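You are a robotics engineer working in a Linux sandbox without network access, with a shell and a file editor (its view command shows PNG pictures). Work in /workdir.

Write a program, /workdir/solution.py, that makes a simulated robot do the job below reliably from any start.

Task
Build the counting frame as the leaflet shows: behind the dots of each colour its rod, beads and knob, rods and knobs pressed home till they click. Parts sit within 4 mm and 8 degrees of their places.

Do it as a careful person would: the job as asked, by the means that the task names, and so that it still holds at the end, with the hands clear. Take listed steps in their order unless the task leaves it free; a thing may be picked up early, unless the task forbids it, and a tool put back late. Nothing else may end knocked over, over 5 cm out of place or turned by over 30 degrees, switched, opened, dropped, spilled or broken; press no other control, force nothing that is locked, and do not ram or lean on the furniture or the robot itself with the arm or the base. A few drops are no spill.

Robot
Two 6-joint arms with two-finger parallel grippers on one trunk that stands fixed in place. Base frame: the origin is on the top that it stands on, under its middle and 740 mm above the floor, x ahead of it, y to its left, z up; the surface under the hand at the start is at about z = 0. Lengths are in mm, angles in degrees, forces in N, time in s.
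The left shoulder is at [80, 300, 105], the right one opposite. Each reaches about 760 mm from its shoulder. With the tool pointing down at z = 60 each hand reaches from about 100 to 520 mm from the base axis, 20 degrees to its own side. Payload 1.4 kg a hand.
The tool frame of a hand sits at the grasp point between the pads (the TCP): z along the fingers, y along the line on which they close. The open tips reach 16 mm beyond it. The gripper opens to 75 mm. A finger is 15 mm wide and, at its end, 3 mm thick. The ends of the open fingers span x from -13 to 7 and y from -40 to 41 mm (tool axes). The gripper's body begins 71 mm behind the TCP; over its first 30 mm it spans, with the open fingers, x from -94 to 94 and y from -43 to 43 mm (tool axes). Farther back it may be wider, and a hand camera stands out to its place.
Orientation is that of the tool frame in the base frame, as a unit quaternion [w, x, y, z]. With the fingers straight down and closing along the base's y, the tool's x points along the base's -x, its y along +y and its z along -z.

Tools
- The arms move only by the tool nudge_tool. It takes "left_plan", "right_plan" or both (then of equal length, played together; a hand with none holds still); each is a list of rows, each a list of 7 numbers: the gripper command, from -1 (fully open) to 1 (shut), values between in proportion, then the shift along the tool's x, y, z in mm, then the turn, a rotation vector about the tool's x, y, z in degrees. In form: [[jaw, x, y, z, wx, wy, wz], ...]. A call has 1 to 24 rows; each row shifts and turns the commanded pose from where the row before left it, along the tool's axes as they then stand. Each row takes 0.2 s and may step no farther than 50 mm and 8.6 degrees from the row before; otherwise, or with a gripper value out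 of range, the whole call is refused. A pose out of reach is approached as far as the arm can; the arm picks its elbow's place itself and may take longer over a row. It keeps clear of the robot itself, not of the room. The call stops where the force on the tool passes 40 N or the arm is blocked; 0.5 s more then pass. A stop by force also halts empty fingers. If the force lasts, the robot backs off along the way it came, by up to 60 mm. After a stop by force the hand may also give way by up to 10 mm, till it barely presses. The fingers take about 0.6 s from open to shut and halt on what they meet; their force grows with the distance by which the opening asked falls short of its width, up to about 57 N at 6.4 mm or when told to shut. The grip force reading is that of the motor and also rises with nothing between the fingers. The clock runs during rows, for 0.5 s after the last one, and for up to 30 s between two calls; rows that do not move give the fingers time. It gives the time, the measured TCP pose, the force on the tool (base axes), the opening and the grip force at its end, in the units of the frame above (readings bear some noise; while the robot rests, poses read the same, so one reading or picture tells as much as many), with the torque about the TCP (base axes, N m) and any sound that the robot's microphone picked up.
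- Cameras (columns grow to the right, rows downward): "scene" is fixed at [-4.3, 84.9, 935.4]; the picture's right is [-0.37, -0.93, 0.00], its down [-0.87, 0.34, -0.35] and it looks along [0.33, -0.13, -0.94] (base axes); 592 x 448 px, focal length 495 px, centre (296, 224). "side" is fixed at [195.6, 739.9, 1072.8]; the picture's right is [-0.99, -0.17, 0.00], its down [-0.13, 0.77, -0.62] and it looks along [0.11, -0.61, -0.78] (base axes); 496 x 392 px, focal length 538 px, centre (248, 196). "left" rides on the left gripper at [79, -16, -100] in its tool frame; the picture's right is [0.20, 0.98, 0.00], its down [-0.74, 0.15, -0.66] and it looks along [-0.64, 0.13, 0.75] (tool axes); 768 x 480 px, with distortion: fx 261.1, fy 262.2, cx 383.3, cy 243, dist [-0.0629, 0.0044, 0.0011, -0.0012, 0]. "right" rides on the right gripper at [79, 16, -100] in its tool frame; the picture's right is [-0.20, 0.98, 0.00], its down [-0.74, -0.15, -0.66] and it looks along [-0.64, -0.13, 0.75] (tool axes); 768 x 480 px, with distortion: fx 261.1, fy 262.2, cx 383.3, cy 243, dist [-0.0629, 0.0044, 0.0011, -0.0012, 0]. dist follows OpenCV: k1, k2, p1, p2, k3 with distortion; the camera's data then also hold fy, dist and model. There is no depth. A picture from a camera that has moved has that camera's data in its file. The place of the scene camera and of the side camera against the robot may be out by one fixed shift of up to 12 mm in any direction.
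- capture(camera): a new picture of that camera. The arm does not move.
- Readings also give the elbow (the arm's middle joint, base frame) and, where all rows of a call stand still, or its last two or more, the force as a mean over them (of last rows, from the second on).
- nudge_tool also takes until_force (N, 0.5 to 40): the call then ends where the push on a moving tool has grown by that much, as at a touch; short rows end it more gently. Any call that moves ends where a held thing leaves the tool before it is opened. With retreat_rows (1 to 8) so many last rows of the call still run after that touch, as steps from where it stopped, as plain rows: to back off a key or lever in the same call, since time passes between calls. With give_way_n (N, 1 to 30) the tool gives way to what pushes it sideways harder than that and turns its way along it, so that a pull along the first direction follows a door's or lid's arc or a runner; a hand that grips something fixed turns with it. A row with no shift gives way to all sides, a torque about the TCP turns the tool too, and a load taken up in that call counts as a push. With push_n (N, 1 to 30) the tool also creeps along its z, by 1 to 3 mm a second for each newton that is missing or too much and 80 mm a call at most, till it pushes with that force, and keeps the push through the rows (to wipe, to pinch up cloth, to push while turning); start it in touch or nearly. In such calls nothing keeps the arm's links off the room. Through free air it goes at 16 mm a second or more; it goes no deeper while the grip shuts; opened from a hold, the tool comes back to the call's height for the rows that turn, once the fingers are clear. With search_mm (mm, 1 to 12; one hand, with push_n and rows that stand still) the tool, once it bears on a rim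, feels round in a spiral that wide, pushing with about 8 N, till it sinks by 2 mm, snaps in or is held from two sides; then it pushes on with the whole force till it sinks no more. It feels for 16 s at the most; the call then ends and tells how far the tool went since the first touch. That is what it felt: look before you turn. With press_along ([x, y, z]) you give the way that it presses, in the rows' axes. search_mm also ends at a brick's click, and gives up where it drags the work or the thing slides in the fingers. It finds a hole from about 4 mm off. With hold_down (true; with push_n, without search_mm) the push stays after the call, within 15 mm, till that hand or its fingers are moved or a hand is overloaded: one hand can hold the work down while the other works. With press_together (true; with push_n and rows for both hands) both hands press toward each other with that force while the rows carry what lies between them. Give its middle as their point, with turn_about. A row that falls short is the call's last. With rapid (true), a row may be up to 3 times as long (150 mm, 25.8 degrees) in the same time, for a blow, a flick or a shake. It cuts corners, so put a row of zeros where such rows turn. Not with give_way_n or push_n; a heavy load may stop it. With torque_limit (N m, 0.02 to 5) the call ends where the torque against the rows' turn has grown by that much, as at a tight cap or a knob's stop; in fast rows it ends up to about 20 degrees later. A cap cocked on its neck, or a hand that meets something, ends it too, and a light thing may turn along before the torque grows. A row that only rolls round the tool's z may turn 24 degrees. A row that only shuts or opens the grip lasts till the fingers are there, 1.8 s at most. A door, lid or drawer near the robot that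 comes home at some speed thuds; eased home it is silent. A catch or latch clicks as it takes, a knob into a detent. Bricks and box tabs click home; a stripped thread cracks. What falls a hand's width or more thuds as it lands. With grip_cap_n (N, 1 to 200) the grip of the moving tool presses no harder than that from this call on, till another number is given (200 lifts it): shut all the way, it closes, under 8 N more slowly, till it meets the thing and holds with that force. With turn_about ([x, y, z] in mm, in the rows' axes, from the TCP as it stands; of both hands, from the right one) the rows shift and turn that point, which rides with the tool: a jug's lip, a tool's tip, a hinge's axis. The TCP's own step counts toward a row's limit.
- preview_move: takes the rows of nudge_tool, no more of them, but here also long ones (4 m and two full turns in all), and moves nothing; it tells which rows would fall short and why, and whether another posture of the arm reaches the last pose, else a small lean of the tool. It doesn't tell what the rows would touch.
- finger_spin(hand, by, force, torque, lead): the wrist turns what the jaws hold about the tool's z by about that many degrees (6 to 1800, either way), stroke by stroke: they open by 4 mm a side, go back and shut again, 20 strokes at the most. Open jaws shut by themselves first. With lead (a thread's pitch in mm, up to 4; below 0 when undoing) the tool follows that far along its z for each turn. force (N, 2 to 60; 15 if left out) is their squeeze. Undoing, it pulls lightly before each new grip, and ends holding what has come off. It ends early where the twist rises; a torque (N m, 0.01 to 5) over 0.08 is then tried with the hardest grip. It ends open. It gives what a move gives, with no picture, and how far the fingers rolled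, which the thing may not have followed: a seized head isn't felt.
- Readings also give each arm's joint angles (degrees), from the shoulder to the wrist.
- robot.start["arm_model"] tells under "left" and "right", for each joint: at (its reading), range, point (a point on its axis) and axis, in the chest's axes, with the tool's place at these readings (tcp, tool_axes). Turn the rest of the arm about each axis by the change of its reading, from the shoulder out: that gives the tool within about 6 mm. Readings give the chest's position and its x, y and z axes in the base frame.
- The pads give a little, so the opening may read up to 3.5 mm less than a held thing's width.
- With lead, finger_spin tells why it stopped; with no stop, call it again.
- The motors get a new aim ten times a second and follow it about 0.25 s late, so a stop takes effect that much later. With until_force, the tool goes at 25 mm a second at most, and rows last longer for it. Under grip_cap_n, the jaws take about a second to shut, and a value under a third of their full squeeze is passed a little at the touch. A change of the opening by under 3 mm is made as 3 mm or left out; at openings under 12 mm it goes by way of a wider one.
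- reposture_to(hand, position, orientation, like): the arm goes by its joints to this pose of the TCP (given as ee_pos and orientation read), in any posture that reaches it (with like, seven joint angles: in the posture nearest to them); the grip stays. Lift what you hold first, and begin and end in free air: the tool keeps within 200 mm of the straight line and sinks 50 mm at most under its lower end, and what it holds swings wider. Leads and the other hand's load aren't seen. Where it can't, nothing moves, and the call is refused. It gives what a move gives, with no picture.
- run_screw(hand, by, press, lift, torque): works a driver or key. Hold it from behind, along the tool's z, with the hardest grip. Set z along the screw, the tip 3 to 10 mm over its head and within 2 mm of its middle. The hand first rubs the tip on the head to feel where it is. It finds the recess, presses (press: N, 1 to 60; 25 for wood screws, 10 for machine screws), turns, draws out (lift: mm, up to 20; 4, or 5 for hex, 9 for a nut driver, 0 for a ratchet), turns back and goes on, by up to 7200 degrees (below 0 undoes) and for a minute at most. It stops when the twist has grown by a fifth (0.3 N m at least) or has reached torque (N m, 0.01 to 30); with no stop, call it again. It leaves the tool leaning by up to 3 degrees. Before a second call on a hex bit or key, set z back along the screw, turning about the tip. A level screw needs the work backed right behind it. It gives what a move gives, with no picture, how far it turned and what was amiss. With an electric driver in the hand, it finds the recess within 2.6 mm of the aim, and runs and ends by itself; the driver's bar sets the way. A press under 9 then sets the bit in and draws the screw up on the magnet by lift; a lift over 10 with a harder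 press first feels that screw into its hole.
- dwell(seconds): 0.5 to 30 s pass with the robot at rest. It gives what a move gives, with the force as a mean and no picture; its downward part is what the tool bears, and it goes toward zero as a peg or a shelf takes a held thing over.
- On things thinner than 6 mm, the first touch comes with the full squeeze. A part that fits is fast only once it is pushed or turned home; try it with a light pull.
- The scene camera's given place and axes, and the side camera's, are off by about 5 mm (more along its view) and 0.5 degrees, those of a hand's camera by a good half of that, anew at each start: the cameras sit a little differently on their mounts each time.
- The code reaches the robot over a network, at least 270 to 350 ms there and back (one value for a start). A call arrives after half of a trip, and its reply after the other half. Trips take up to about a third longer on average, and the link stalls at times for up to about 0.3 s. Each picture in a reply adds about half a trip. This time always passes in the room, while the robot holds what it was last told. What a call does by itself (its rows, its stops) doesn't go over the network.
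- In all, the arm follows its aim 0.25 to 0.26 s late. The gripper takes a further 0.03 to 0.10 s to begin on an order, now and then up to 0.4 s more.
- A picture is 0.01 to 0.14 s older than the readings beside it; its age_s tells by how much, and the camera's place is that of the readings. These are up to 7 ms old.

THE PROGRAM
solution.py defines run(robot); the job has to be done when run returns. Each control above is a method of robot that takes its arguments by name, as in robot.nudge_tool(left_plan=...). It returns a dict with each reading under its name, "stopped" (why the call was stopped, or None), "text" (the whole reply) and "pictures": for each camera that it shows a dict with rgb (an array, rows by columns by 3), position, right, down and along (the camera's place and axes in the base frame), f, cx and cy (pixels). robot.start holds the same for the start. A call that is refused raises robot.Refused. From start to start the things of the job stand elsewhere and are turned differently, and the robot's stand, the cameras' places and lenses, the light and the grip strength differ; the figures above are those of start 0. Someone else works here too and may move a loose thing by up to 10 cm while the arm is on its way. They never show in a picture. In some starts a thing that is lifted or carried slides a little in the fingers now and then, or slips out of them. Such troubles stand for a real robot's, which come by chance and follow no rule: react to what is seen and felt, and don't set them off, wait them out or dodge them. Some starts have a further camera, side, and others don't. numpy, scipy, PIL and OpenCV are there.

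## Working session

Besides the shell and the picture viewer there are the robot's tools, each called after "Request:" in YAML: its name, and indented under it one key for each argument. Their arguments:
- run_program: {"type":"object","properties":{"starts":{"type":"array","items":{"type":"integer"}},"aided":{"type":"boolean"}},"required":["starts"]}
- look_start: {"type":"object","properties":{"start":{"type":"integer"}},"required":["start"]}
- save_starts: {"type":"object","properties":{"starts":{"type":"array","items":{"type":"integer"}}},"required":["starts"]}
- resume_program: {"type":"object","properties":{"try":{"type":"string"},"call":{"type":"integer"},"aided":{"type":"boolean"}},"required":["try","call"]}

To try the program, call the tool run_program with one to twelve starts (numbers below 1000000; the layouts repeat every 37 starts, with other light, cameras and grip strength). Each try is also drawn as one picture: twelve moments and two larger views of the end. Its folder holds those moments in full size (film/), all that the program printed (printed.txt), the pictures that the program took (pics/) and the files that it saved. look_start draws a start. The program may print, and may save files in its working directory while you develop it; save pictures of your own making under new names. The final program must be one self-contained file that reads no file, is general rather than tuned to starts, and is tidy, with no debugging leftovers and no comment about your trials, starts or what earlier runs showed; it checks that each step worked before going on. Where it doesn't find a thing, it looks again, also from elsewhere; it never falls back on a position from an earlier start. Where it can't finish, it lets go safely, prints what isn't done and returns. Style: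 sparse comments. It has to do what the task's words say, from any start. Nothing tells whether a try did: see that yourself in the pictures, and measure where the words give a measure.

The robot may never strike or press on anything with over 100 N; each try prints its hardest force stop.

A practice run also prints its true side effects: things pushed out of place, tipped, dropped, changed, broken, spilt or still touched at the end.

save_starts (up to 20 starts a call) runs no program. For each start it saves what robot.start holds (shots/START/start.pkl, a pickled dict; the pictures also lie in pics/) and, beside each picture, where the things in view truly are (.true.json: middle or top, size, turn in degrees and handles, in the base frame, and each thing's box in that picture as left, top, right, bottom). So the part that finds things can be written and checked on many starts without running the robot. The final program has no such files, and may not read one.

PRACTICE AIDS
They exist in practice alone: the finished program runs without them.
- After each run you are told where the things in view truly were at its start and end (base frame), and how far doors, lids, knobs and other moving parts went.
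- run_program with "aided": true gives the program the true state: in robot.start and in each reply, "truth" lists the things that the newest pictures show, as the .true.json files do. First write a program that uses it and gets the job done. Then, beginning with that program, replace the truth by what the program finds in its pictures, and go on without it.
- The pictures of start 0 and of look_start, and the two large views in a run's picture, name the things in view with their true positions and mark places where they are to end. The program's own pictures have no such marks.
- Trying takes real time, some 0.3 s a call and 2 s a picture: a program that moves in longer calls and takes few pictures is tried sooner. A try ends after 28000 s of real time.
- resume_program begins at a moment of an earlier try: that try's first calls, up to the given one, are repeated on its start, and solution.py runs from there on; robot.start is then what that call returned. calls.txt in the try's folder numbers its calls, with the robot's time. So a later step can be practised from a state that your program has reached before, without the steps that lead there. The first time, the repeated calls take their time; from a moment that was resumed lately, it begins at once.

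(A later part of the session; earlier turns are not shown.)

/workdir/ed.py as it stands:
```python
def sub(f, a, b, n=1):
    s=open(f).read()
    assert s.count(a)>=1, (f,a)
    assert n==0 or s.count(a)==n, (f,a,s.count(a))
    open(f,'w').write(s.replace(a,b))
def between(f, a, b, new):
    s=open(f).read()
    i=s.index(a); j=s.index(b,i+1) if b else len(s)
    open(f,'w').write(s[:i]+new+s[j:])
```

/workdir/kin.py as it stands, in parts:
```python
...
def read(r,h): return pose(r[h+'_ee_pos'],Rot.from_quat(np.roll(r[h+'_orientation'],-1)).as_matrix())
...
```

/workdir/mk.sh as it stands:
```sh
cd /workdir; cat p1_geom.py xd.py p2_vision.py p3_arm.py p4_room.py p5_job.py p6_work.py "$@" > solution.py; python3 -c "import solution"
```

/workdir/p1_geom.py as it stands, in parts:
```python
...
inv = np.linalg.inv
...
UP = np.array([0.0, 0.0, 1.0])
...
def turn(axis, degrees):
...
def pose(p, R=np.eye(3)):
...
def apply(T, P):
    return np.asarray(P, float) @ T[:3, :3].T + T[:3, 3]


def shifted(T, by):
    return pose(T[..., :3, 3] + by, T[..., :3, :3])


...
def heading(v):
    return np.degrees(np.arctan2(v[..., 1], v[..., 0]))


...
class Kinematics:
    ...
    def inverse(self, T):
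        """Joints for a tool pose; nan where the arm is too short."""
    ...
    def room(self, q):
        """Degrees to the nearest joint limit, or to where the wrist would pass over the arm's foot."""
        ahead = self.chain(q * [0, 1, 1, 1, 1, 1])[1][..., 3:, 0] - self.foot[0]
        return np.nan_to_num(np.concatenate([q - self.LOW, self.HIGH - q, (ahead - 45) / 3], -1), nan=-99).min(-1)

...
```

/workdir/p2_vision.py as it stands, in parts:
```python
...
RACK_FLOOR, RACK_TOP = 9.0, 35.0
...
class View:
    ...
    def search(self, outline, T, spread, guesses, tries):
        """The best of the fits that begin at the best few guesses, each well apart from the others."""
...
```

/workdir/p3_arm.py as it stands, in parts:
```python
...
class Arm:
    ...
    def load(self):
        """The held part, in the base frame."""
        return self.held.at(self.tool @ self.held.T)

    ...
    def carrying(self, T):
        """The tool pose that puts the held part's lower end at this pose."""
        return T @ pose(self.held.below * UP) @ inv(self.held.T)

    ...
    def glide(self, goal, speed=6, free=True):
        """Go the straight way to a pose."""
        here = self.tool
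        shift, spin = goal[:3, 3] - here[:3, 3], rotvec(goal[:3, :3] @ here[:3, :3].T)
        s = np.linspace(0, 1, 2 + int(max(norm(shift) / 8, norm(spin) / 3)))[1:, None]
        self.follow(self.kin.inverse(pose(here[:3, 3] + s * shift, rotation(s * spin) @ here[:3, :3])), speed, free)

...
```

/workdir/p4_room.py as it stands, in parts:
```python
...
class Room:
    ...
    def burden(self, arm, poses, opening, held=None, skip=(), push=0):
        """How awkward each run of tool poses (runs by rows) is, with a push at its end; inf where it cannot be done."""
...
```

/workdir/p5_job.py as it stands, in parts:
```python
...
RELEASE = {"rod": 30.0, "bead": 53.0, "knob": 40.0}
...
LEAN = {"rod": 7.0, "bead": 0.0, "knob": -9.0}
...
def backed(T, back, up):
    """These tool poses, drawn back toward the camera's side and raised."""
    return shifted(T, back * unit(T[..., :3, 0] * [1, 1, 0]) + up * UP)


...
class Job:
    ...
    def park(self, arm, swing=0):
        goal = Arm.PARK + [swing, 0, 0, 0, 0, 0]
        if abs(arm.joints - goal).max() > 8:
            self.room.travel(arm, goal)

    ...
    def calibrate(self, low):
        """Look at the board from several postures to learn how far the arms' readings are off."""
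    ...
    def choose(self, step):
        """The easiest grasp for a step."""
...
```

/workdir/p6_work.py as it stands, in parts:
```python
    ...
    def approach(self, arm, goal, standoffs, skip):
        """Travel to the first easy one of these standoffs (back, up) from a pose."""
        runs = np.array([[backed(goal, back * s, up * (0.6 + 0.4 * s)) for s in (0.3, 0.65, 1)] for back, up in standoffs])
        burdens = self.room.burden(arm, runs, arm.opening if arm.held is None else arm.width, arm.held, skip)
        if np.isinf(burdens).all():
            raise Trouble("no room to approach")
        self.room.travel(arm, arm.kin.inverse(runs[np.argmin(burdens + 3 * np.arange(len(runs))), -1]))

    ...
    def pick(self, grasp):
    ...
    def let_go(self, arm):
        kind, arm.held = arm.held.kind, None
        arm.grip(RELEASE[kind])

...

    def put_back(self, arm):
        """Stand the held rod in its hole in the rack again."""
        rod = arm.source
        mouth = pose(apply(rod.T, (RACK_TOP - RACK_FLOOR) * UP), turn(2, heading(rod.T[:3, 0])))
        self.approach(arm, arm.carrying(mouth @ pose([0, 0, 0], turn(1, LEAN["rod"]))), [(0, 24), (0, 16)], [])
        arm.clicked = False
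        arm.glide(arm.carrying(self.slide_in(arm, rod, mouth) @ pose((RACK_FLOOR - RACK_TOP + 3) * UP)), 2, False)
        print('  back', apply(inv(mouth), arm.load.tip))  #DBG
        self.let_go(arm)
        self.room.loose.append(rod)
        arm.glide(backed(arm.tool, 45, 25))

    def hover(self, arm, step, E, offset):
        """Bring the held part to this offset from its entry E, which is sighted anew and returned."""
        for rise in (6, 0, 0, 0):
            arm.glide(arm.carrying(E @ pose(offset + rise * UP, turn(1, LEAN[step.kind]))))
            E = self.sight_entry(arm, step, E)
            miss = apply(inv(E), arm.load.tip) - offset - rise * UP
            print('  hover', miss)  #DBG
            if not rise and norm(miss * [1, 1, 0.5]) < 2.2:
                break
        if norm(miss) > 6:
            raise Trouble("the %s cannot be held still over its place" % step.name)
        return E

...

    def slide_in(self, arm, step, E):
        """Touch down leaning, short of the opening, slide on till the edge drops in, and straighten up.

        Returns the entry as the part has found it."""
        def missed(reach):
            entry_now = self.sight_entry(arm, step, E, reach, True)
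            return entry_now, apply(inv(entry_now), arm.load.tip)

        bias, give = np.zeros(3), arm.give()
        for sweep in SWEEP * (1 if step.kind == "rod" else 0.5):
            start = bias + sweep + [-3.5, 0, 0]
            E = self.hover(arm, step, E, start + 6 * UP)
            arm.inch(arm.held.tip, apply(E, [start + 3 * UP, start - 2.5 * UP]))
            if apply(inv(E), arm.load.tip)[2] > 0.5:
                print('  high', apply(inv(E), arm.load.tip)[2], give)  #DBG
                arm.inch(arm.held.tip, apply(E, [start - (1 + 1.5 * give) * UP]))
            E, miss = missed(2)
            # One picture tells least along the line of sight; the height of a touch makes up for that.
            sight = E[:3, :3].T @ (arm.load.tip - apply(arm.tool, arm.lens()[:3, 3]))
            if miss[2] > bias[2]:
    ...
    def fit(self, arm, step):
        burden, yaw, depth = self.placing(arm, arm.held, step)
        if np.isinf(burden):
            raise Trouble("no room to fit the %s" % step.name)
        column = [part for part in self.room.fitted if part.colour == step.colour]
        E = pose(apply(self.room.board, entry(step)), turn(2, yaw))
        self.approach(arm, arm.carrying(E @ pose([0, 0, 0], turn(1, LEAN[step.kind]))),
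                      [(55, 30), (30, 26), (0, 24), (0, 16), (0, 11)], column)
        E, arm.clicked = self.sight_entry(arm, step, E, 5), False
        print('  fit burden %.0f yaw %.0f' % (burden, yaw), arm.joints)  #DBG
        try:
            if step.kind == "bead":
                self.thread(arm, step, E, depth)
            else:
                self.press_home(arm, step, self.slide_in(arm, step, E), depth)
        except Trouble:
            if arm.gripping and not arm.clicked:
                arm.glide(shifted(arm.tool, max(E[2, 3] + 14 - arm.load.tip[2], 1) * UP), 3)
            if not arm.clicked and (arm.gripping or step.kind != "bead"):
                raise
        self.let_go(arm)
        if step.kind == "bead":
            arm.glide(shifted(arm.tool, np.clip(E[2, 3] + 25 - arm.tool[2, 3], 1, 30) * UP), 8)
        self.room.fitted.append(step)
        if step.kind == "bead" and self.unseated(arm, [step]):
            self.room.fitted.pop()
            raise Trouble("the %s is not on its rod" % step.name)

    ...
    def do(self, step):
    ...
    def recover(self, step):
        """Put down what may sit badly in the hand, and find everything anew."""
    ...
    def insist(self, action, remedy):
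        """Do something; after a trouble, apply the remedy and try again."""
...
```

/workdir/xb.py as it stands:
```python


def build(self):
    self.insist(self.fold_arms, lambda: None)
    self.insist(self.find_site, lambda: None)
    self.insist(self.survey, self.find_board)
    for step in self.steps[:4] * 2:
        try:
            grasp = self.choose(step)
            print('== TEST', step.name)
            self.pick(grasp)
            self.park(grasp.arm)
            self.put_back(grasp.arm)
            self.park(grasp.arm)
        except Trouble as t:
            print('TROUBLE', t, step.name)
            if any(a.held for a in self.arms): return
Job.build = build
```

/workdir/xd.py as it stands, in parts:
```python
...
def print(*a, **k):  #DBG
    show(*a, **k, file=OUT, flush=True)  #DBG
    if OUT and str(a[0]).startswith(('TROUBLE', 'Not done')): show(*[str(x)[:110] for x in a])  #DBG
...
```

Request:
run_program:
  starts: [12,24,34,13]
  aided: true

```text
start 12: the program ran to its end; ended at 247 s after 78 calls; force stops 0; side effects: count rod blue is still touched; picture: runs/039_start12/film.png
truly, at the start (base frame, mm): counting frame base middle [268.0, -151.0, 18.0], turned -159.0 degrees; red dough bead middle [314.0, 146.0, 22.0], turned 96.0 degrees; yellow dough bead middle [271.0, -346.0, 22.0], turned 133.0 degrees; yellow dough bead middle [169.0, 128.0, 22.0], turned -76.0 degrees; green dough bead middle [243.0, 134.0, 22.0], turned -170.0 degrees; green dough bead middle [389.0, 152.0, 22.0], turned -29.0 degrees; green dough bead middle [270.0, -425.0, 22.0], turned 102.0 degrees; blue dough bead middle [174.0, 45.0, 22.0], turned -123.0 degrees; blue dough bead middle [252.0, 51.0, 22.0], turned 18.0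 degrees; blue dough bead middle [395.0, 71.0, 22.0], turned 159.0 degrees; blue dough bead middle [322.0, 63.0, 22.0], turned -60.0 degrees; red rod middle [479.0, -423.0, 43.0], turned -94.0 degrees; red knob middle [342.0, -431.0, 20.0], turned -94.0 degrees; yellow rod middle [485.0, -327.0, 60.0], turned -94.0 degrees; yellow knob middle [413.0, -355.0, 20.0], turned -94.0 degrees; green rod middle [476.0, -471.0, 77.0], turned -94.0 degrees
truly, at the end (base frame, mm): counting frame base middle [268.0, -151.0, 18.0], turned -159.0 degrees; red dough bead middle [314.0, 146.0, 22.0], turned 96.0 degrees; yellow dough bead middle [271.0, -346.0, 22.0], turned 133.0 degrees; yellow dough bead middle [169.0, 128.0, 22.0], turned -76.0 degrees; green dough bead middle [243.0, 134.0, 22.0], turned -170.0 degrees; green dough bead middle [389.0, 152.0, 22.0], turned -29.0 degrees; green dough bead middle [270.0, -425.0, 22.0], turned 102.0 degrees; blue dough bead middle [174.0, 45.0, 22.0], turned -123.0 degrees; blue dough bead middle [252.0, 51.0, 22.0], turned 18.0 degrees; blue dough bead middle [395.0, 71.0, 22.0], turned 159.0 degrees; blue dough bead middle [322.0, 63.0, 22.0], turned -60.0 degrees; red rod middle [479.0, -423.0, 43.0], turned -94.0 degrees; red knob middle [342.0, -431.0, 20.0], turned -94.0 degrees; yellow rod middle [485.0, -327.0, 60.0], turned -94.0 degrees; yellow knob middle [413.0, -355.0, 20.0], turned -94.0 degrees; green rod middle [476.0, -471.0, 77.0], turned -94.0 degrees
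TROUBLE no room to approach blue rod
Not done: blue rod, green rod, yellow rod, red rod, red bead, yellow bead, yellow bead, green bead, green bead

start 24: the program ran to its end; ended at 410 s after 142 calls; force stops 0; side effects: count rod yellow is still touched; picture: runs/039_start24/film.png
truly, at the start (base frame, mm): counting frame base middle [276.0, -22.0, 18.0], turned -56.0 degrees; red dough bead middle [415.0, 289.0, 22.0], turned 90.0 degrees; yellow dough bead middle [210.0, -267.0, 22.0], turned 135.0 degrees; yellow dough bead middle [268.0, 287.0, 22.0], turned -82.0 degrees; green dough bead middle [342.0, 285.0, 22.0], turned -176.0 degrees; green dough bead middle [490.0, 286.0, 22.0], turned -35.0 degrees; green dough bead middle [212.0, -345.0, 22.0], turned 104.0 degrees; blue dough bead middle [264.0, 204.0, 22.0], turned -129.0 degrees; blue dough bead middle [343.0, 202.0, 22.0], turned 12.0 degrees; blue dough bead middle [487.0, 205.0, 22.0], turned 153.0 degrees; blue dough bead middle [413.0, 206.0, 22.0], turned -66.0 degrees; red rod middle [421.0, -338.0, 43.0], turned -92.0 degrees; red knob middle [283.0, -349.0, 20.0], turned -92.0 degrees; yellow rod middle [424.0, -242.0, 60.0], turned -92.0 degrees; yellow knob middle [353.0, -272.0, 20.0], turned -92.0 degrees; green rod middle [419.0, -386.0, 77.0], turned -92.0 degrees
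truly, at the end (base frame, mm): counting frame base middle [276.0, -22.0, 18.0], turned -56.0 degrees; red dough bead middle [415.0, 289.0, 22.0], turned 90.0 degrees; yellow dough bead middle [210.0, -266.0, 22.0], turned 135.0 degrees; yellow dough bead middle [268.0, 287.0, 22.0], turned -82.0 degrees; green dough bead middle [342.0, 285.0, 22.0], turned -176.0 degrees; green dough bead middle [490.0, 286.0, 22.0], turned -35.0 degrees; green dough bead middle [211.0, -345.0, 22.0], turned 104.0 degrees; blue dough bead middle [264.0, 204.0, 22.0], turned -129.0 degrees; blue dough bead middle [343.0, 202.0, 22.0], turned 12.0 degrees; blue dough bead middle [487.0, 205.0, 22.0], turned 153.0 degrees; blue dough bead middle [413.0, 206.0, 22.0], turned -66.0 degrees; red rod middle [421.0, -338.0, 43.0], turned -92.0 degrees; red knob middle [283.0, -349.0, 20.0], turned -92.0 degrees; yellow rod middle [300.0, -307.0, 438.0], turned -24.0 degrees; yellow knob middle [353.0, -271.0, 20.0], turned -92.0 degrees; green rod middle [419.0, -385.0, 77.0], turned -91.0 degrees
TROUBLE no room to approach yellow rod
Not done: blue rod, green rod, yellow rod, red rod, red bead, yellow bead, yellow bead, green bead, green bead

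start 34: the program ran to its end; ended at 613 s after 216 calls; force stops 0; side effects: count rod yellow is still touched; picture: runs/039_start34/film.png
truly, at the start (base frame, mm): counting frame base middle [214.0, -143.0, 18.0], turned -19.0 degrees; red dough bead middle [294.0, 162.0, 22.0], turned 105.0 degrees; yellow dough bead middle [186.0, -354.0, 22.0], turned 144.0 degrees; yellow dough bead middle [153.0, 123.0, 22.0], turned -67.0 degrees; green dough bead middle [225.0, 140.0, 22.0], turned -161.0 degrees; green dough bead middle [367.0, 179.0, 22.0], turned -20.0 degrees; green dough bead middle [200.0, -432.0, 22.0], turned 113.0 degrees; blue dough bead middle [170.0, 42.0, 22.0], turned -114.0 degrees; blue dough bead middle [246.0, 60.0, 22.0], turned 27.0 degrees; blue dough bead middle [385.0, 99.0, 22.0], turned 168.0 degrees; blue dough bead middle [313.0, 82.0, 22.0], turned -51.0 degrees; red rod middle [405.0, -390.0, 43.0], turned -83.0 degrees; red knob middle [272.0, -424.0, 20.0], turned -83.0 degrees; yellow rod middle [393.0, -295.0, 60.0], turned -83.0 degrees; yellow knob middle [328.0, -336.0, 20.0], turned -83.0 degrees; green rod middle [412.0, -438.0, 77.0], turned -83.0 degrees
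truly, at the end (base frame, mm): counting frame base middle [214.0, -143.0, 18.0], turned -19.0 degrees; red dough bead middle [294.0, 162.0, 22.0], turned 105.0 degrees; yellow dough bead middle [186.0, -354.0, 22.0], turned 144.0 degrees; yellow dough bead middle [153.0, 123.0, 22.0], turned -67.0 degrees; green dough bead middle [225.0, 140.0, 22.0], turned -161.0 degrees; green dough bead middle [367.0, 179.0, 22.0], turned -20.0 degrees; green dough bead middle [201.0, -432.0, 22.0], turned 113.0 degrees; blue dough bead middle [170.0, 42.0, 22.0], turned -114.0 degrees; blue dough bead middle [246.0, 60.0, 22.0], turned 27.0 degrees; blue dough bead middle [385.0, 99.0, 22.0], turned 168.0 degrees; blue dough bead middle [313.0, 82.0, 22.0], turned -51.0 degrees; red rod middle [406.0, -390.0, 43.0], turned -83.0 degrees; red knob middle [272.0, -424.0, 20.0], turned -83.0 degrees; yellow rod middle [290.0, -303.0, 437.0], turned -11.0 degrees; yellow knob middle [328.0, -336.0, 20.0], turned -83.0 degrees; green rod middle [412.0, -438.0, 77.0], turned -82.0 degrees
TROUBLE no red rod is within reach red rod
TROUBLE no room to approach yellow rod
Not done: blue rod, green rod, yellow rod, red rod, red bead, yellow bead, yellow bead, green bead, green bead

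start 13: the program ran to its end; ended at 344 s after 112 calls; force stops 0; side effects: count rod green is still touched; picture: runs/039_start13/film.png
truly, at the start (base frame, mm): counting frame base middle [408.0, -38.0, 18.0], turned -63.0 degrees; red dough bead middle [325.0, 289.0, 22.0], turned 91.0 degrees; yellow dough bead middle [222.0, -272.0, 22.0], turned 136.0 degrees; yellow dough bead middle [179.0, 285.0, 22.0], turned -81.0 degrees; green dough bead middle [253.0, 284.0, 22.0], turned -175.0 degrees; green dough bead middle [400.0, 288.0, 22.0], turned -34.0 degrees; green dough bead middle [225.0, -350.0, 22.0], turned 105.0 degrees; blue dough bead middle [176.0, 202.0, 22.0], turned -128.0 degrees; blue dough bead middle [254.0, 201.0, 22.0], turned 13.0 degrees; blue dough bead middle [398.0, 206.0, 22.0], turned 154.0 degrees; blue dough bead middle [325.0, 206.0, 22.0], turned -65.0 degrees; red rod middle [434.0, -338.0, 43.0], turned -91.0 degrees; red knob middle [297.0, -352.0, 20.0], turned -91.0 degrees; yellow rod middle [435.0, -242.0, 60.0], turned -91.0 degrees; yellow knob middle [365.0, -273.0, 20.0], turned -91.0 degrees; green rod middle [433.0, -386.0, 77.0], turned -91.0 degrees
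truly, at the end (base frame, mm): counting frame base middle [408.0, -38.0, 18.0], turned -63.0 degrees; red dough bead middle [325.0, 289.0, 22.0], turned 91.0 degrees; yellow dough bead middle [222.0, -272.0, 22.0], turned 136.0 degrees; yellow dough bead middle [179.0, 285.0, 22.0], turned -81.0 degrees; green dough bead middle [253.0, 284.0, 22.0], turned -175.0 degrees; green dough bead middle [400.0, 288.0, 22.0], turned -34.0 degrees; green dough bead middle [225.0, -350.0, 22.0], turned 105.0 degrees; blue dough bead middle [176.0, 202.0, 22.0], turned -128.0 degrees; blue dough bead middle [254.0, 201.0, 22.0], turned 13.0 degrees; blue dough bead middle [398.0, 206.0, 22.0], turned 154.0 degrees; blue dough bead middle [325.0, 206.0, 22.0], turned -65.0 degrees; red rod middle [434.0, -338.0, 43.0], turned -91.0 degrees; red knob middle [297.0, -352.0, 20.0], turned -91.0 degrees; yellow rod middle [435.0, -242.0, 60.0], turned -91.0 degrees; yellow knob middle [365.0, -273.0, 20.0], turned -91.0 degrees; green rod middle [318.0, -304.0, 428.0], turned -55.0 degrees
TROUBLE no room to approach green rod
Not done: blue rod, green rod, yellow rod, red rod, red bead, yellow bead, yellow bead, green bead, green bead
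```

```bash
cd /workdir && for s in 12 24 34 13; do echo "-- $s"; grep -E "TEST|  back|TROUBLE|END|touch|held " runs/039_start$s/debug.txt | cut -c1-60 | tr -s ' ' | tr '\n' ';'; echo; done
```

```text
-- 12
== TEST blue rod; held [ 2. -0.3 0.7] 1.0116833657656203;TROUBLE no room to approach blue rod;
-- 24
== TEST blue rod; held [ 3.1 -0.6 1.2] 1.3706252726133643; touch [-3. -0.1 -0.6] level 0.0 F [-3.6, -0.9, -1.2]; END rod [ -0.6 -0.7 -19. ] F [4.3, -1.4, 2.0] IN; back [ -1.1 -1.3 -24.2];== TEST green rod; held [ 2.5 -0.7 -0.9] 1.7973098497902982; touch [-0.5 1.5 -0.1] level 0.0 F [-2.0, -0.9, 0.3]; END rod [ 1.4 -0.2 -1. ] F [1.2, -0.7, 9.2] --; touch [-1.3 0.2 -0.1] level -0.9753832588620703 F [-3.1, ; END rod [ -0.6 -0.8 -13.9] F [3.1, -0.6, 1.3] IN; back [ -1.4 -0.9 -23.9];== TEST yellow rod; held [ 0.6 -0.6 -0.3] 1.1197277052447128;TROUBLE no room to approach yellow rod;
-- 34
== TEST blue rod; held [ 1.4 -0.4 -0.1] 0.7353547703726041; touch [-0.6 -0.5 -1. ] level 0.0 F [-5.0, -0.5, -2.4]; END rod [ -0.2 -0.6 -13.3] F [4.7, -0.5, 1.8] IN; back [ -0.6 0.1 -23.8];== TEST green rod; held [ 2.4 -0.2 -0.4] 1.622595821960623; touch [-0.4 -0.7 -7.6] level 0.0 F [-4.7, 1.5, -2.2]; END rod [ -0.4 -1.5 -17.3] F [3.4, -1.8, 1.9] IN; back [ -1.4 -0.6 -20.8];== TEST yellow rod; held [ 3.9 -1. -2.7] 5.267108454142933; touch [-3. 0.5 -0.7] level 0.0 F [-4.1, -1.5, -0.7]; END rod [ -2.3 -0.2 -12. ] F [1.1, -0.5, 2.1] IN; back [ -2.1 -0.5 -24.9];TROUBLE no red rod is within reach red rod;== TEST blue rod; held [ 3.7 -0.4 -0.6] 1.7734894697047268; touch [-1.2 -0.2 -2.3] level 0.0 F [-1.5, -1.1, -0.1]; END rod [ -1.7 -0.4 -18.3] F [3.1, -1.1, 1.5] IN; back [ -1.9 -0.3 -24.7];== TEST green rod; held [ 3.2 -0.4 0. ] 2.019384154388745; touch [-2.8 -0.1 -0.1] level 0.0 F [-3.0, 2.3,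 -1.2]; END rod [ -0.8 -1.3 -11.2] F [3.8, -2.0, 1.2] IN; back [ -1.5 -1.4 -21.2];== TEST yellow rod; held [ 0.9 -1.4 4.2] 2.487020925196701;TROUBLE no room to approach yellow rod;
-- 13
== TEST blue rod; held [ 3.1 -0.4 -1.7] 1.7208227947712733; touch [ 1.1 -1. 0. ] level 1.5999806380337274 F [0.1, 0.; END rod [ 1. -0.1 0.8] F [1.8, -0.7, 5.8] --; touch [-6.3 -0.3 -0.1] level 0.7847957331208733 F [-4.7, 0; END rod [ -1.7 -1.2 -17.8] F [5.0, -0.2, 1.6] IN; back [ -1.9 -1.5 -23.6];== TEST green rod; held [ 3.1 -0.5 -2.1] 2.5162384698690854;TROUBLE no room to approach green rod;
```

```bash
cd /workdir && cat > e.py <<'EOF'
from ed import *
between('p6_work.py','    def put_back(','    def hover(','''    def put_back(self, arm):
        """Stand the held rod in its hole in the rack again."""
        rod, depth, lean = arm.source, RACK_TOP - RACK_FLOOR, turn(1, LEAN["rod"])
        mouths = pose(apply(rod.T, depth * UP), turn(2, np.arange(0, 360, 3.0)))
        runs = arm.carrying(mouths[:, None] @ np.array([pose(12 * UP, lean), pose(0 * UP, lean), pose(-depth * UP)]))
        best = self.room.burden(arm, runs, RELEASE["rod"], arm.held).argmin()
        print('  back burden', self.room.burden(arm, runs, RELEASE["rod"], arm.held).min(), best * 3, heading(rod.T[:3, 0]), arm.room(arm.kin.inverse(runs)).min(1).max())  #DBG
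        self.approach(arm, runs[best, 1], [(0, 24), (0, 16), (0, 11)], [])
        arm.clicked = False
        arm.glide(arm.carrying(self.slide_in(arm, rod, mouths[best]) @ pose((3 - depth) * UP)), 2, False)
        print('  back', apply(inv(mouths[best]), arm.load.tip))  #DBG
        self.let_go(arm)
        self.room.loose.append(rod)
        arm.glide(backed(arm.tool, 45, 25))

''')
EOF
python3 e.py; sh mk.sh xb.py
```

```text
(no output)
```

Request:
run_program:
  starts: [12,24,13]
  aided: true

```text
start 12: the program ran to its end; ended at 244 s after 76 calls; force stops 0; side effects: count rod blue is still touched; picture: runs/040_start12/film.png
truly, at the start (base frame, mm): counting frame base middle [268.0, -151.0, 18.0], turned -159.0 degrees; red dough bead middle [314.0, 146.0, 22.0], turned 96.0 degrees; yellow dough bead middle [271.0, -346.0, 22.0], turned 133.0 degrees; yellow dough bead middle [169.0, 128.0, 22.0], turned -76.0 degrees; green dough bead middle [243.0, 134.0, 22.0], turned -170.0 degrees; green dough bead middle [389.0, 152.0, 22.0], turned -29.0 degrees; green dough bead middle [270.0, -425.0, 22.0], turned 102.0 degrees; blue dough bead middle [174.0, 45.0, 22.0], turned -123.0 degrees; blue dough bead middle [252.0, 51.0, 22.0], turned 18.0 degrees; blue dough bead middle [395.0, 71.0, 22.0], turned 159.0 degrees; blue dough bead middle [322.0, 63.0, 22.0], turned -60.0 degrees; red rod middle [479.0, -423.0, 43.0], turned -94.0 degrees; red knob middle [342.0, -431.0, 20.0], turned -94.0 degrees; yellow rod middle [485.0, -327.0, 60.0], turned -94.0 degrees; yellow knob middle [413.0, -355.0, 20.0], turned -94.0 degrees; green rod middle [476.0, -471.0, 77.0], turned -94.0 degrees
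truly, at the end (base frame, mm): counting frame base middle [268.0, -151.0, 18.0], turned -159.0 degrees; red dough bead middle [314.0, 146.0, 22.0], turned 96.0 degrees; yellow dough bead middle [271.0, -346.0, 22.0], turned 133.0 degrees; yellow dough bead middle [169.0, 128.0, 22.0], turned -76.0 degrees; green dough bead middle [243.0, 134.0, 22.0], turned -170.0 degrees; green dough bead middle [389.0, 152.0, 22.0], turned -29.0 degrees; green dough bead middle [270.0, -425.0, 22.0], turned 102.0 degrees; blue dough bead middle [174.0, 45.0, 22.0], turned -123.0 degrees; blue dough bead middle [252.0, 51.0, 22.0], turned 18.0 degrees; blue dough bead middle [395.0, 71.0, 22.0], turned 159.0 degrees; blue dough bead middle [322.0, 63.0, 22.0], turned -60.0 degrees; red rod middle [479.0, -423.0, 43.0], turned -94.0 degrees; red knob middle [342.0, -431.0, 20.0], turned -94.0 degrees; yellow rod middle [485.0, -327.0, 60.0], turned -94.0 degrees; yellow knob middle [413.0, -355.0, 20.0], turned -94.0 degrees; green rod middle [476.0, -471.0, 77.0], turned -94.0 degrees
TROUBLE no room to approach blue rod
Not done: blue rod, green rod, yellow rod, red rod, red bead, yellow bead, yellow bead, green bead, green bead

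start 24: the program ran to its end; ended at 1261 s after 553 calls; force stops 0; side effects: count rod yellow is still touched; picture: runs/040_start24/film.png
truly, at the start (base frame, mm): counting frame base middle [276.0, -22.0, 18.0], turned -56.0 degrees; red dough bead middle [415.0, 289.0, 22.0], turned 90.0 degrees; yellow dough bead middle [210.0, -267.0, 22.0], turned 135.0 degrees; yellow dough bead middle [268.0, 287.0, 22.0], turned -82.0 degrees; green dough bead middle [342.0, 285.0, 22.0], turned -176.0 degrees; green dough bead middle [490.0, 286.0, 22.0], turned -35.0 degrees; green dough bead middle [212.0, -345.0, 22.0], turned 104.0 degrees; blue dough bead middle [264.0, 204.0, 22.0], turned -129.0 degrees; blue dough bead middle [343.0, 202.0, 22.0], turned 12.0 degrees; blue dough bead middle [487.0, 205.0, 22.0], turned 153.0 degrees; blue dough bead middle [413.0, 206.0, 22.0], turned -66.0 degrees; red rod middle [421.0, -338.0, 43.0], turned -92.0 degrees; red knob middle [283.0, -349.0, 20.0], turned -92.0 degrees; yellow rod middle [424.0, -242.0, 60.0], turned -92.0 degrees; yellow knob middle [353.0, -272.0, 20.0], turned -92.0 degrees; green rod middle [419.0, -386.0, 77.0], turned -92.0 degrees
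truly, at the end (base frame, mm): counting frame base middle [276.0, -22.0, 18.0], turned -56.0 degrees; red dough bead middle [415.0, 289.0, 22.0], turned 90.0 degrees; yellow dough bead middle [213.0, -268.0, 22.0], turned 134.0 degrees; yellow dough bead middle [268.0, 287.0, 22.0], turned -82.0 degrees; green dough bead middle [342.0, 285.0, 22.0], turned -176.0 degrees; green dough bead middle [490.0, 286.0, 22.0], turned -35.0 degrees; green dough bead middle [213.0, -347.0, 22.0], turned 103.0 degrees; blue dough bead middle [264.0, 204.0, 22.0], turned -129.0 degrees; blue dough bead middle [343.0, 202.0, 22.0], turned 12.0 degrees; blue dough bead middle [487.0, 205.0, 22.0], turned 153.0 degrees; blue dough bead middle [413.0, 206.0, 22.0], turned -66.0 degrees; red rod middle [423.0, -341.0, 43.0], turned -93.0 degrees; red knob middle [285.0, -351.0, 20.0], turned -93.0 degrees; yellow rod middle [293.0, -305.0, 440.0], turned -40.0 degrees; yellow knob middle [355.0, -274.0, 20.0], turned -93.0 degrees; green rod middle [421.0, -389.0, 77.0], turned -40.0 degrees
TROUBLE the right arm fell short yellow rod
TROUBLE the red rod is not where it was red rod
TROUBLE the yellow rod does not find its way in yellow rod
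Not done: blue rod, green rod, yellow rod, red rod, red bead, yellow bead, yellow bead, green bead, green bead

start 13: the program ran to its end; ended at 390 s after 130 calls; force stops 0; side effects: count rod yellow is still touched; picture: runs/040_start13/film.png
truly, at the start (base frame, mm): counting frame base middle [408.0, -38.0, 18.0], turned -63.0 degrees; red dough bead middle [325.0, 289.0, 22.0], turned 91.0 degrees; yellow dough bead middle [222.0, -272.0, 22.0], turned 136.0 degrees; yellow dough bead middle [179.0, 285.0, 22.0], turned -81.0 degrees; green dough bead middle [253.0, 284.0, 22.0], turned -175.0 degrees; green dough bead middle [400.0, 288.0, 22.0], turned -34.0 degrees; green dough bead middle [225.0, -350.0, 22.0], turned 105.0 degrees; blue dough bead middle [176.0, 202.0, 22.0], turned -128.0 degrees; blue dough bead middle [254.0, 201.0, 22.0], turned 13.0 degrees; blue dough bead middle [398.0, 206.0, 22.0], turned 154.0 degrees; blue dough bead middle [325.0, 206.0, 22.0], turned -65.0 degrees; red rod middle [434.0, -338.0, 43.0], turned -91.0 degrees; red knob middle [297.0, -352.0, 20.0], turned -91.0 degrees; yellow rod middle [435.0, -242.0, 60.0], turned -91.0 degrees; yellow knob middle [365.0, -273.0, 20.0], turned -91.0 degrees; green rod middle [433.0, -386.0, 77.0], turned -91.0 degrees
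truly, at the end (base frame, mm): counting frame base middle [408.0, -38.0, 18.0], turned -63.0 degrees; red dough bead middle [325.0, 289.0, 22.0], turned 91.0 degrees; yellow dough bead middle [222.0, -272.0, 22.0], turned 136.0 degrees; yellow dough bead middle [179.0, 285.0, 22.0], turned -81.0 degrees; green dough bead middle [253.0, 284.0, 22.0], turned -175.0 degrees; green dough bead middle [400.0, 288.0, 22.0], turned -34.0 degrees; green dough bead middle [225.0, -350.0, 22.0], turned 105.0 degrees; blue dough bead middle [176.0, 202.0, 22.0], turned -128.0 degrees; blue dough bead middle [254.0, 201.0, 22.0], turned 13.0 degrees; blue dough bead middle [398.0, 206.0, 22.0], turned 154.0 degrees; blue dough bead middle [325.0, 206.0, 22.0], turned -65.0 degrees; red rod middle [434.0, -338.0, 43.0], turned -91.0 degrees; red knob middle [297.0, -352.0, 20.0], turned -91.0 degrees; yellow rod middle [306.0, -304.0, 436.0], turned -21.0 degrees; yellow knob middle [365.0, -273.0, 20.0], turned -91.0 degrees; green rod middle [433.0, -386.0, 77.0], turned -59.0 degrees
TROUBLE no room to approach yellow rod
Not done: blue rod, green rod, yellow rod, red rod, red bead, yellow bead, yellow bead, green bead, green bead
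```

```bash
cd /workdir && for s in 12 24 13; do echo "-- $s"; grep -E "TEST|  back|TROUBLE|END|held |!!" runs/040_start$s/debug.txt | cut -c1-130 | sed 's/ F .*\]//' | tr -s ' ' | tr '\n' ';'; echo; done
```

```text
-- 12
== TEST blue rod; held [ 1.5 -0.4 0.4] 0.9283494361305873; back burden inf 0 -10.004209353396448 0.960602330563944;TROUBLE no room to approach blue rod; back burden inf 0 -10.004209353396448 0.960602330563944; back burden inf 0 -10.004209353396448 0.960602330563944;
-- 24
== TEST blue rod; held [ 1.6 -0.7 2.5] 0.8649928828360355; back burden 0.037468730891577255 0 0.33664980626592517 16.987935195695954; END rod [ 0.2 -1.6 -17.1] IN; back [ -0.2 -1.5 -24.2];== TEST green rod; held [ 2.6 -0.4 -0.1] 1.3889388843342778; back burden 8.747213320433376 354 -29.958221604030133 50.29002804611238; END rod [ -0.3 0.3 -22.8] IN; back [ -0.4 -0.1 -23.1];== TEST yellow rod; held [ 3.1 -0.5 -2.4] 4.267314346727362; back burden 54.182708720498894 276 -69.91761144540457 50.0160020834726; END rod [ 0.9 -1.5 -14.5] IN; back [ 0.2 -1.1 -23.7]; !! 424.4 ['right hand out of reach, approached as far as the arm can: row 7 (row 7: joint 4, 6 at its end (1 is at the shoulder;TROUBLE the right arm fell short yellow rod;== TEST red rod;TROUBLE the red rod is not where it was red rod;== TEST blue rod; held [ 3.6 -0.5 1.3] 1.4419563574170244; back burden 0.04500343684900816 3 0.0869185507443601 20.07726694864614; END rod [ -1.7 -1. -19.3] IN; back [ -1.9 -1.3 -23.3];== TEST green rod; held [ 3.4 -0.1 -1.8] 2.462639531598217; back burden 10.001089267514146 357 -29.72369948131571 50.447908985346714; END rod [13.3 0.5 -1.8] --; END rod [18.9 -1.3 -0.3] --; END rod [17.5 0.8 -1.8] --; END rod [ 4.3 2. -21. ] IN; back [ 3.4 1.5 -23.6];== TEST yellow rod; held [ 6.5 -1.4 -6.1] 9.888082951044108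; back burden 43.56989687378628 279 -59.93029613269359 50.72976882847593; END rod [-1.7 2.4 -0.8] --; END rod [ 7.4 2.6 -0.9] --; END rod [ 6. 3. -0.5] --; END rod [-2.3 1.8 -0.8] --; END rod [ 0.3 3.2 -0.9] --; END rod [ 8.9 0.3 -0.5] --; END rod [11. 1.5 -0.2] --; END rod [ 0.8 2.9 -0.9] --;TROUBLE the yellow rod does not find its way in yellow rod; back burden 46.17884188316968 279 -59.93029613269359 50.423593374964014; END rod [ 2.4 2. -1.8] --; END rod [ 3.7 2.1 -1.1] --; END rod [ 5.2 1.7 -2.3] --; END rod [ 0.5 0. -0.8] --; END rod [ 3.3 2.9 -0.6] --; END rod [ 3.8 -1. -1.1] --; END rod [11.2 5.3 -1.6] --; back burden 58.2837027896561 279 -59.93029613269359 45.9857967847577; END rod [ 5.1 2.9 -1.4] --; END rod [ 5.3 -0.2 -1.1] --; END rod [13.7 3.2 -0.8] --; END rod [ 4.3 0.8 -1. ] --; END rod [ 6.4 3.2 -1.1] --; END rod [ 8.1 3. -0.4] --; END rod [14.2 4.1 -1.4] --; END rod [ 2.2 3.2 -1.1] --;
-- 13
== TEST blue rod; held [ 1.9 -0.5 0.3] 0.8164452436962119; back burden 0.0392594512371141 3 0.0694161021273025 28.871000298062597; END rod [ -0.7 -0.3 -19.4] IN; back [ -0.8 0. -23.7];== TEST green rod; held [ 2.3 -0.4 -3. ] 2.4773808007037745; back burden 17.07092017722458 354 -39.85944892575252 52.0955170120084; END rod [ 1. 1.2 -22.8] IN; back [ 0.2 0.9 -24.2];== TEST yellow rod; held [-2.3 -1. -1.1] 1.0527011923813838; back burden 40.69622941284555 276 -69.69431098159478 51.60606691062583;TROUBLE no room to approach yellow rod; back burden 40.69622941284555 276 -69.69431098159478 51.60606691062583; back burden 40.69622941284555 276 -69.69431098159478 51.60606691062583;
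```

```bash
cd /workdir && cat > e.py <<'EOF'
from ed import *
between('p6_work.py','    def put_back(','    def hover(','''    def put_back(self, arm):
        """Stand the held rod in its hole in the rack again."""
        rod, depth = arm.source, RACK_TOP - RACK_FLOOR
        mouth = pose(apply(rod.T, depth * UP), turn(2, heading(rod.T[:3, 0])))
        leans = LEAN["rod"] * np.array([1, 0.6, 0.3, 0])
        poses = arm.carrying(mouth @ pose([0, 0, 0], turn(1, leans)))
        burdens = self.room.burden(arm, np.stack([shifted(poses, 11 * UP), poses], 1), arm.width, arm.held)
        best = np.argmin(burdens - 8 * leans)
        print('  back burden', burdens, best)  #DBG
        self.approach(arm, poses[best], [(0, 24), (0, 16), (0, 11)], [])
        arm.clicked = False
        arm.glide(arm.carrying(self.slide_in(arm, rod, mouth, leans[best]) @ pose((3 - depth) * UP)), 2, False)
        print('  back', apply(inv(mouth), arm.load.tip))  #DBG
        self.let_go(arm)
        self.room.loose.append(rod)
        arm.glide(backed(arm.tool, 45, 25))

''')
sub('p6_work.py','def hover(self, arm, step, E, offset):','def hover(self, arm, step, E, offset, lean=0.0):')
sub('p6_work.py','pose(offset + rise * UP, turn(1, LEAN[step.kind]))','pose(offset + rise * UP, turn(1, lean))')
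sub('p6_work.py','def slide_in(self, arm, step, E):','def slide_in(self, arm, step, E, lean):')
sub('p6_work.py','self.hover(arm, step, E, start + 6 * UP)','self.hover(arm, step, E, start + 6 * UP, lean)')
sub('p6_work.py','self.slide_in(arm, step, E), depth)','self.slide_in(arm, step, E, LEAN[step.kind]), depth)')
EOF
python3 e.py; cat > xb.py <<'EOF'


def build(self):
    self.insist(self.fold_arms, lambda: None)
    self.insist(self.find_site, lambda: None)
    self.insist(self.survey, self.find_board)
    self.insist(lambda: self.calibrate(True), self.find_board)
    for step in self.steps[:4]:
        try:
            grasp = self.choose(step)
            print('== TEST', step.name)
            self.pick(grasp)
            self.park(grasp.arm)
            self.put_back(grasp.arm)
            self.park(grasp.arm)
        except Trouble as t:
            print('TROUBLE', t, step.name)
        self.insist(lambda: self.do(step), lambda: self.recover(step))
Job.build = build
EOF
sh mk.sh xb.py
```

```text
(no output)
```

Request:
run_program:
  starts: [12,24,13]
  aided: true

```text
start 12: the program ran to its end; ended at 956 s after 345 calls; force stops 0; side effects: none; picture: runs/041_start12/film.png
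truly, at the start (base frame, mm): counting frame base middle [268.0, -151.0, 18.0], turned -159.0 degrees; red dough bead middle [314.0, 146.0, 22.0], turned 96.0 degrees; yellow dough bead middle [271.0, -346.0, 22.0], turned 133.0 degrees; yellow dough bead middle [169.0, 128.0, 22.0], turned -76.0 degrees; green dough bead middle [243.0, 134.0, 22.0], turned -170.0 degrees; green dough bead middle [389.0, 152.0, 22.0], turned -29.0 degrees; green dough bead middle [270.0, -425.0, 22.0], turned 102.0 degrees; blue dough bead middle [174.0, 45.0, 22.0], turned -123.0 degrees; blue dough bead middle [252.0, 51.0, 22.0], turned 18.0 degrees; blue dough bead middle [395.0, 71.0, 22.0], turned 159.0 degrees; blue dough bead middle [322.0, 63.0, 22.0], turned -60.0 degrees; red rod middle [479.0, -423.0, 43.0], turned -94.0 degrees; red knob middle [342.0, -431.0, 20.0], turned -94.0 degrees; yellow rod middle [485.0, -327.0, 60.0], turned -94.0 degrees; yellow knob middle [413.0, -355.0, 20.0], turned -94.0 degrees; green rod middle [476.0, -471.0, 77.0], turned -94.0 degrees
truly, at the end (base frame, mm): counting frame base middle [268.0, -151.0, 18.0], turned -159.0 degrees; red dough bead middle [314.0, 146.0, 22.0], turned 96.0 degrees; yellow dough bead middle [271.0, -346.0, 22.0], turned 134.0 degrees; yellow dough bead middle [169.0, 128.0, 22.0], turned -76.0 degrees; green dough bead middle [243.0, 134.0, 22.0], turned -170.0 degrees; green dough bead middle [389.0, 152.0, 22.0], turned -29.0 degrees; green dough bead middle [270.0, -425.0, 22.0], turned 103.0 degrees; blue dough bead middle [174.0, 45.0, 22.0], turned -123.0 degrees; blue dough bead middle [252.0, 51.0, 22.0], turned 18.0 degrees; blue dough bead middle [395.0, 71.0, 22.0], turned 159.0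 degrees; blue dough bead middle [322.0, 63.0, 22.0], turned -60.0 degrees; red rod middle [369.0, -121.0, 52.0], turned -25.0 degrees; red knob middle [342.0, -430.0, 20.0], turned -93.0 degrees; yellow rod middle [304.0, -145.0, 69.0], turned -45.0 degrees; yellow knob middle [413.0, -355.0, 20.0], turned -93.0 degrees; green rod middle [238.0, -170.0, 86.0], turned 23.0 degrees
Not done: red bead, yellow bead, yellow bead, green bead, green bead, green bead, blue bead, blue bead, blue b

start 24: the program ran to its end; ended at 1018 s after 376 calls; force stops 0; side effects: none; picture: runs/041_start24/film.png
truly, at the start (base frame, mm): counting frame base middle [276.0, -22.0, 18.0], turned -56.0 degrees; red dough bead middle [415.0, 289.0, 22.0], turned 90.0 degrees; yellow dough bead middle [210.0, -267.0, 22.0], turned 135.0 degrees; yellow dough bead middle [268.0, 287.0, 22.0], turned -82.0 degrees; green dough bead middle [342.0, 285.0, 22.0], turned -176.0 degrees; green dough bead middle [490.0, 286.0, 22.0], turned -35.0 degrees; green dough bead middle [212.0, -345.0, 22.0], turned 104.0 degrees; blue dough bead middle [264.0, 204.0, 22.0], turned -129.0 degrees; blue dough bead middle [343.0, 202.0, 22.0], turned 12.0 degrees; blue dough bead middle [487.0, 205.0, 22.0], turned 153.0 degrees; blue dough bead middle [413.0, 206.0, 22.0], turned -66.0 degrees; red rod middle [421.0, -338.0, 43.0], turned -92.0 degrees; red knob middle [283.0, -349.0, 20.0], turned -92.0 degrees; yellow rod middle [424.0, -242.0, 60.0], turned -92.0 degrees; yellow knob middle [353.0, -272.0, 20.0], turned -92.0 degrees; green rod middle [419.0, -386.0, 77.0], turned -92.0 degrees
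truly, at the end (base frame, mm): counting frame base middle [276.0, -22.0, 18.0], turned -56.0 degrees; red dough bead middle [415.0, 289.0, 22.0], turned 90.0 degrees; yellow dough bead middle [210.0, -266.0, 22.0], turned 135.0 degrees; yellow dough bead middle [268.0, 287.0, 22.0], turned -82.0 degrees; green dough bead middle [342.0, 285.0, 22.0], turned -176.0 degrees; green dough bead middle [490.0, 286.0, 22.0], turned -35.0 degrees; green dough bead middle [212.0, -345.0, 22.0], turned 104.0 degrees; blue dough bead middle [264.0, 204.0, 22.0], turned -129.0 degrees; blue dough bead middle [343.0, 202.0, 22.0], turned 12.0 degrees; blue dough bead middle [487.0, 205.0, 22.0], turned 153.0 degrees; blue dough bead middle [413.0, 206.0, 22.0], turned -66.0 degrees; red rod middle [222.0, 69.0, 52.0], turned -42.0 degrees; red knob middle [284.0, -349.0, 20.0], turned -92.0 degrees; yellow rod middle [262.0, 11.0, 69.0], turned -13.0 degrees; yellow knob middle [353.0, -271.0, 20.0], turned -92.0 degrees; green rod middle [301.0, -47.0, 86.0], turned -10.0 degrees
Not done: red bead, yellow bead, yellow bead, green bead, green bead, green bead, blue bead, blue bead, blue b

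start 13: the program ran to its end; ended at 955 s after 342 calls; force stops 0; side effects: none; picture: runs/041_start13/film.png
truly, at the start (base frame, mm): counting frame base middle [408.0, -38.0, 18.0], turned -63.0 degrees; red dough bead middle [325.0, 289.0, 22.0], turned 91.0 degrees; yellow dough bead middle [222.0, -272.0, 22.0], turned 136.0 degrees; yellow dough bead middle [179.0, 285.0, 22.0], turned -81.0 degrees; green dough bead middle [253.0, 284.0, 22.0], turned -175.0 degrees; green dough bead middle [400.0, 288.0, 22.0], turned -34.0 degrees; green dough bead middle [225.0, -350.0, 22.0], turned 105.0 degrees; blue dough bead middle [176.0, 202.0, 22.0], turned -128.0 degrees; blue dough bead middle [254.0, 201.0, 22.0], turned 13.0 degrees; blue dough bead middle [398.0, 206.0, 22.0], turned 154.0 degrees; blue dough bead middle [325.0, 206.0, 22.0], turned -65.0 degrees; red rod middle [434.0, -338.0, 43.0], turned -91.0 degrees; red knob middle [297.0, -352.0, 20.0], turned -91.0 degrees; yellow rod middle [435.0, -242.0, 60.0], turned -91.0 degrees; yellow knob middle [365.0, -273.0, 20.0], turned -91.0 degrees; green rod middle [433.0, -386.0, 77.0], turned -91.0 degrees
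truly, at the end (base frame, mm): counting frame base middle [409.0, -38.0, 18.0], turned -63.0 degrees; red dough bead middle [325.0, 289.0, 22.0], turned 91.0 degrees; yellow dough bead middle [222.0, -271.0, 22.0], turned 136.0 degrees; yellow dough bead middle [179.0, 285.0, 22.0], turned -81.0 degrees; green dough bead middle [253.0, 284.0, 22.0], turned -175.0 degrees; green dough bead middle [400.0, 288.0, 22.0], turned -34.0 degrees; green dough bead middle [225.0, -350.0, 22.0], turned 105.0 degrees; blue dough bead middle [176.0, 202.0, 22.0], turned -128.0 degrees; blue dough bead middle [254.0, 201.0, 22.0], turned 13.0 degrees; blue dough bead middle [398.0, 206.0, 22.0], turned 154.0 degrees; blue dough bead middle [325.0, 206.0, 22.0], turned -65.0 degrees; red rod middle [368.0, 59.0, 52.0], turned -45.0 degrees; red knob middle [297.0, -352.0, 20.0], turned -91.0 degrees; yellow rod middle [399.0, -3.0, 69.0], turned -71.0 degrees; yellow knob middle [365.0, -273.0, 20.0], turned -91.0 degrees; green rod middle [431.0, -66.0, 86.0], turned -8.0 degrees
Not done: red bead, yellow bead, yellow bead, green bead, green bead, green bead, blue bead, blue bead, blue b
```

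```bash
cd /workdir && cat > t54.py <<'EOF'
import glob,re,collections
n=collections.Counter();ev=[]
for f in sorted(glob.glob('runs/0[2-9]*_start*/debug.txt')):
    for b in open(f).read().split('\n== ')[1:]:
        w=b.split()
        kind=w[2] if w[0]=='TEST' else w[1]
        if '\nshut' in b: n[kind]+=1
        m=re.search(r'TROUBLE.*(left the tool|left the hand).*',b)
        if m:
            sh=re.search(r'\nshut.* w (\S+) g (\S+)',b)
            ev.append((f.split('/')[1],w[0],kind,sh and sh.groups(),'held' if '  held' in b[:m.start()] else 'lift','fit' if 'fit burden' in b[:m.start()] else '',m.group(1)))
print(n)
for e in ev: print(*e)
EOF
python3 t54.py; cat t50.py
```

```text
Counter({'bead': 493, 'rod': 313, 'knob': 153})
025_start1 green bead None lift  left the tool
025_start1 green bead None lift  left the tool
025_start1 green bead None lift  left the tool
025_start1 green bead None lift  left the tool
025_start13 red bead None lift  left the tool
025_start18 red bead None lift  left the tool
025_start2 red bead None lift  left the tool
025_start29 red bead None lift  left the tool
025_start3 yellow bead None lift  left the tool
025_start34 yellow bead None lift  left the tool
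025_start5 red bead None lift  left the tool
025_start8 yellow bead None lift  left the tool
030_start12 blue bead None lift  left the tool
031_start10 yellow bead ('41.6', '1.1') lift  left the tool
031_start10 yellow bead ('41.3', '0.8') held fit left the tool
031_start12 green bead ('43.9', '1.2') held fit left the tool
031_start14 green bead ('44.5', '1.1') held fit left the tool
031_start14 green bead ('41.7', '2.2') held fit left the tool
031_start19 blue bead ('44.2', '1.3') held fit left the tool
031_start21 yellow bead ('41.2', '1.3') held fit left the tool
032_start14 blue bead ('39.8', '2.0') lift  left the tool
032_start16 yellow bead None lift  left the tool
032_start16 yellow bead ('39.8', '1.4') lift  left the hand
032_start19 yellow bead ('35.8', '6.9') lift  left the hand
032_start20 yellow bead None lift  left the tool
032_start20 green bead ('40.0', '0.7') held  left the hand
032_start22 red bead ('39.6', '1.3') held  left the hand
032_start24 blue bead ('40.0', '4.4') held  left the tool
035_start26 blue bead ('39.9', '1.0') held  left the tool
035_start27 red knob None lift  left the tool
035_start28 red knob None lift  left the tool
036_start16 green bead ('40.6', '1.8') lift  left the tool
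038_start13 yellow bead ('44.0', '0.8') lift  left the tool
import pickle,glob,sys,numpy as np
np.set_printoptions(precision=1,suppress=True,linewidth=200)
R=[]
for d in sorted(glob.glob('runs/03[56]_start*/log.pkl')):
    L=pickle.load(open(d,'rb'));C=pickle.load(open(d.replace('log.pkl','calls.pkl'),'rb'))
    cur=[]
    for e in L+[dict(tag='part')]:
        if e['tag'].startswith('held') and ' bead' in e['tag']: cur.append(e)
        elif e['tag'].startswith('part') and cur:
            o=[x['held'][:3,3]-x['more']['taken'][:3,3] for x in cur]
            t0=cur[0]['time'];t1=cur[min(1,len(cur)-1)]['time']
            F=np.mean([c[4] for c in C if t0<=c[0]<=t1 and c[2]==0])
            R.append((d[5:16],cur[0]['width'],F,o[0],o[min(1,len(o)-1)]-o[0],o[min(2,len(o)-1)]-o[0],len(o),t0));cur=[]
W=np.array([r[1] for r in R]);D=np.array([r[4] for r in R]);O=np.array([r[3] for r in R])
for a,b in ((30,38),(38,39.7),(39.7,40.3),(40.3,40.9),(40.9,46)):
    m=(W>=a)&(W<b);print(a,b,m.sum(),'F',np.mean([r[2] for r,k in zip(R,m) if k]).round(1),'lift',O[m].mean(0),O[m].std(0),'travel',D[m].mean(0),D[m].std(0))
for r in R:
    if np.linalg.norm(r[4])>2.2 or r[6]<3 or np.linalg.norm(r[3])>4: print(*r)
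```

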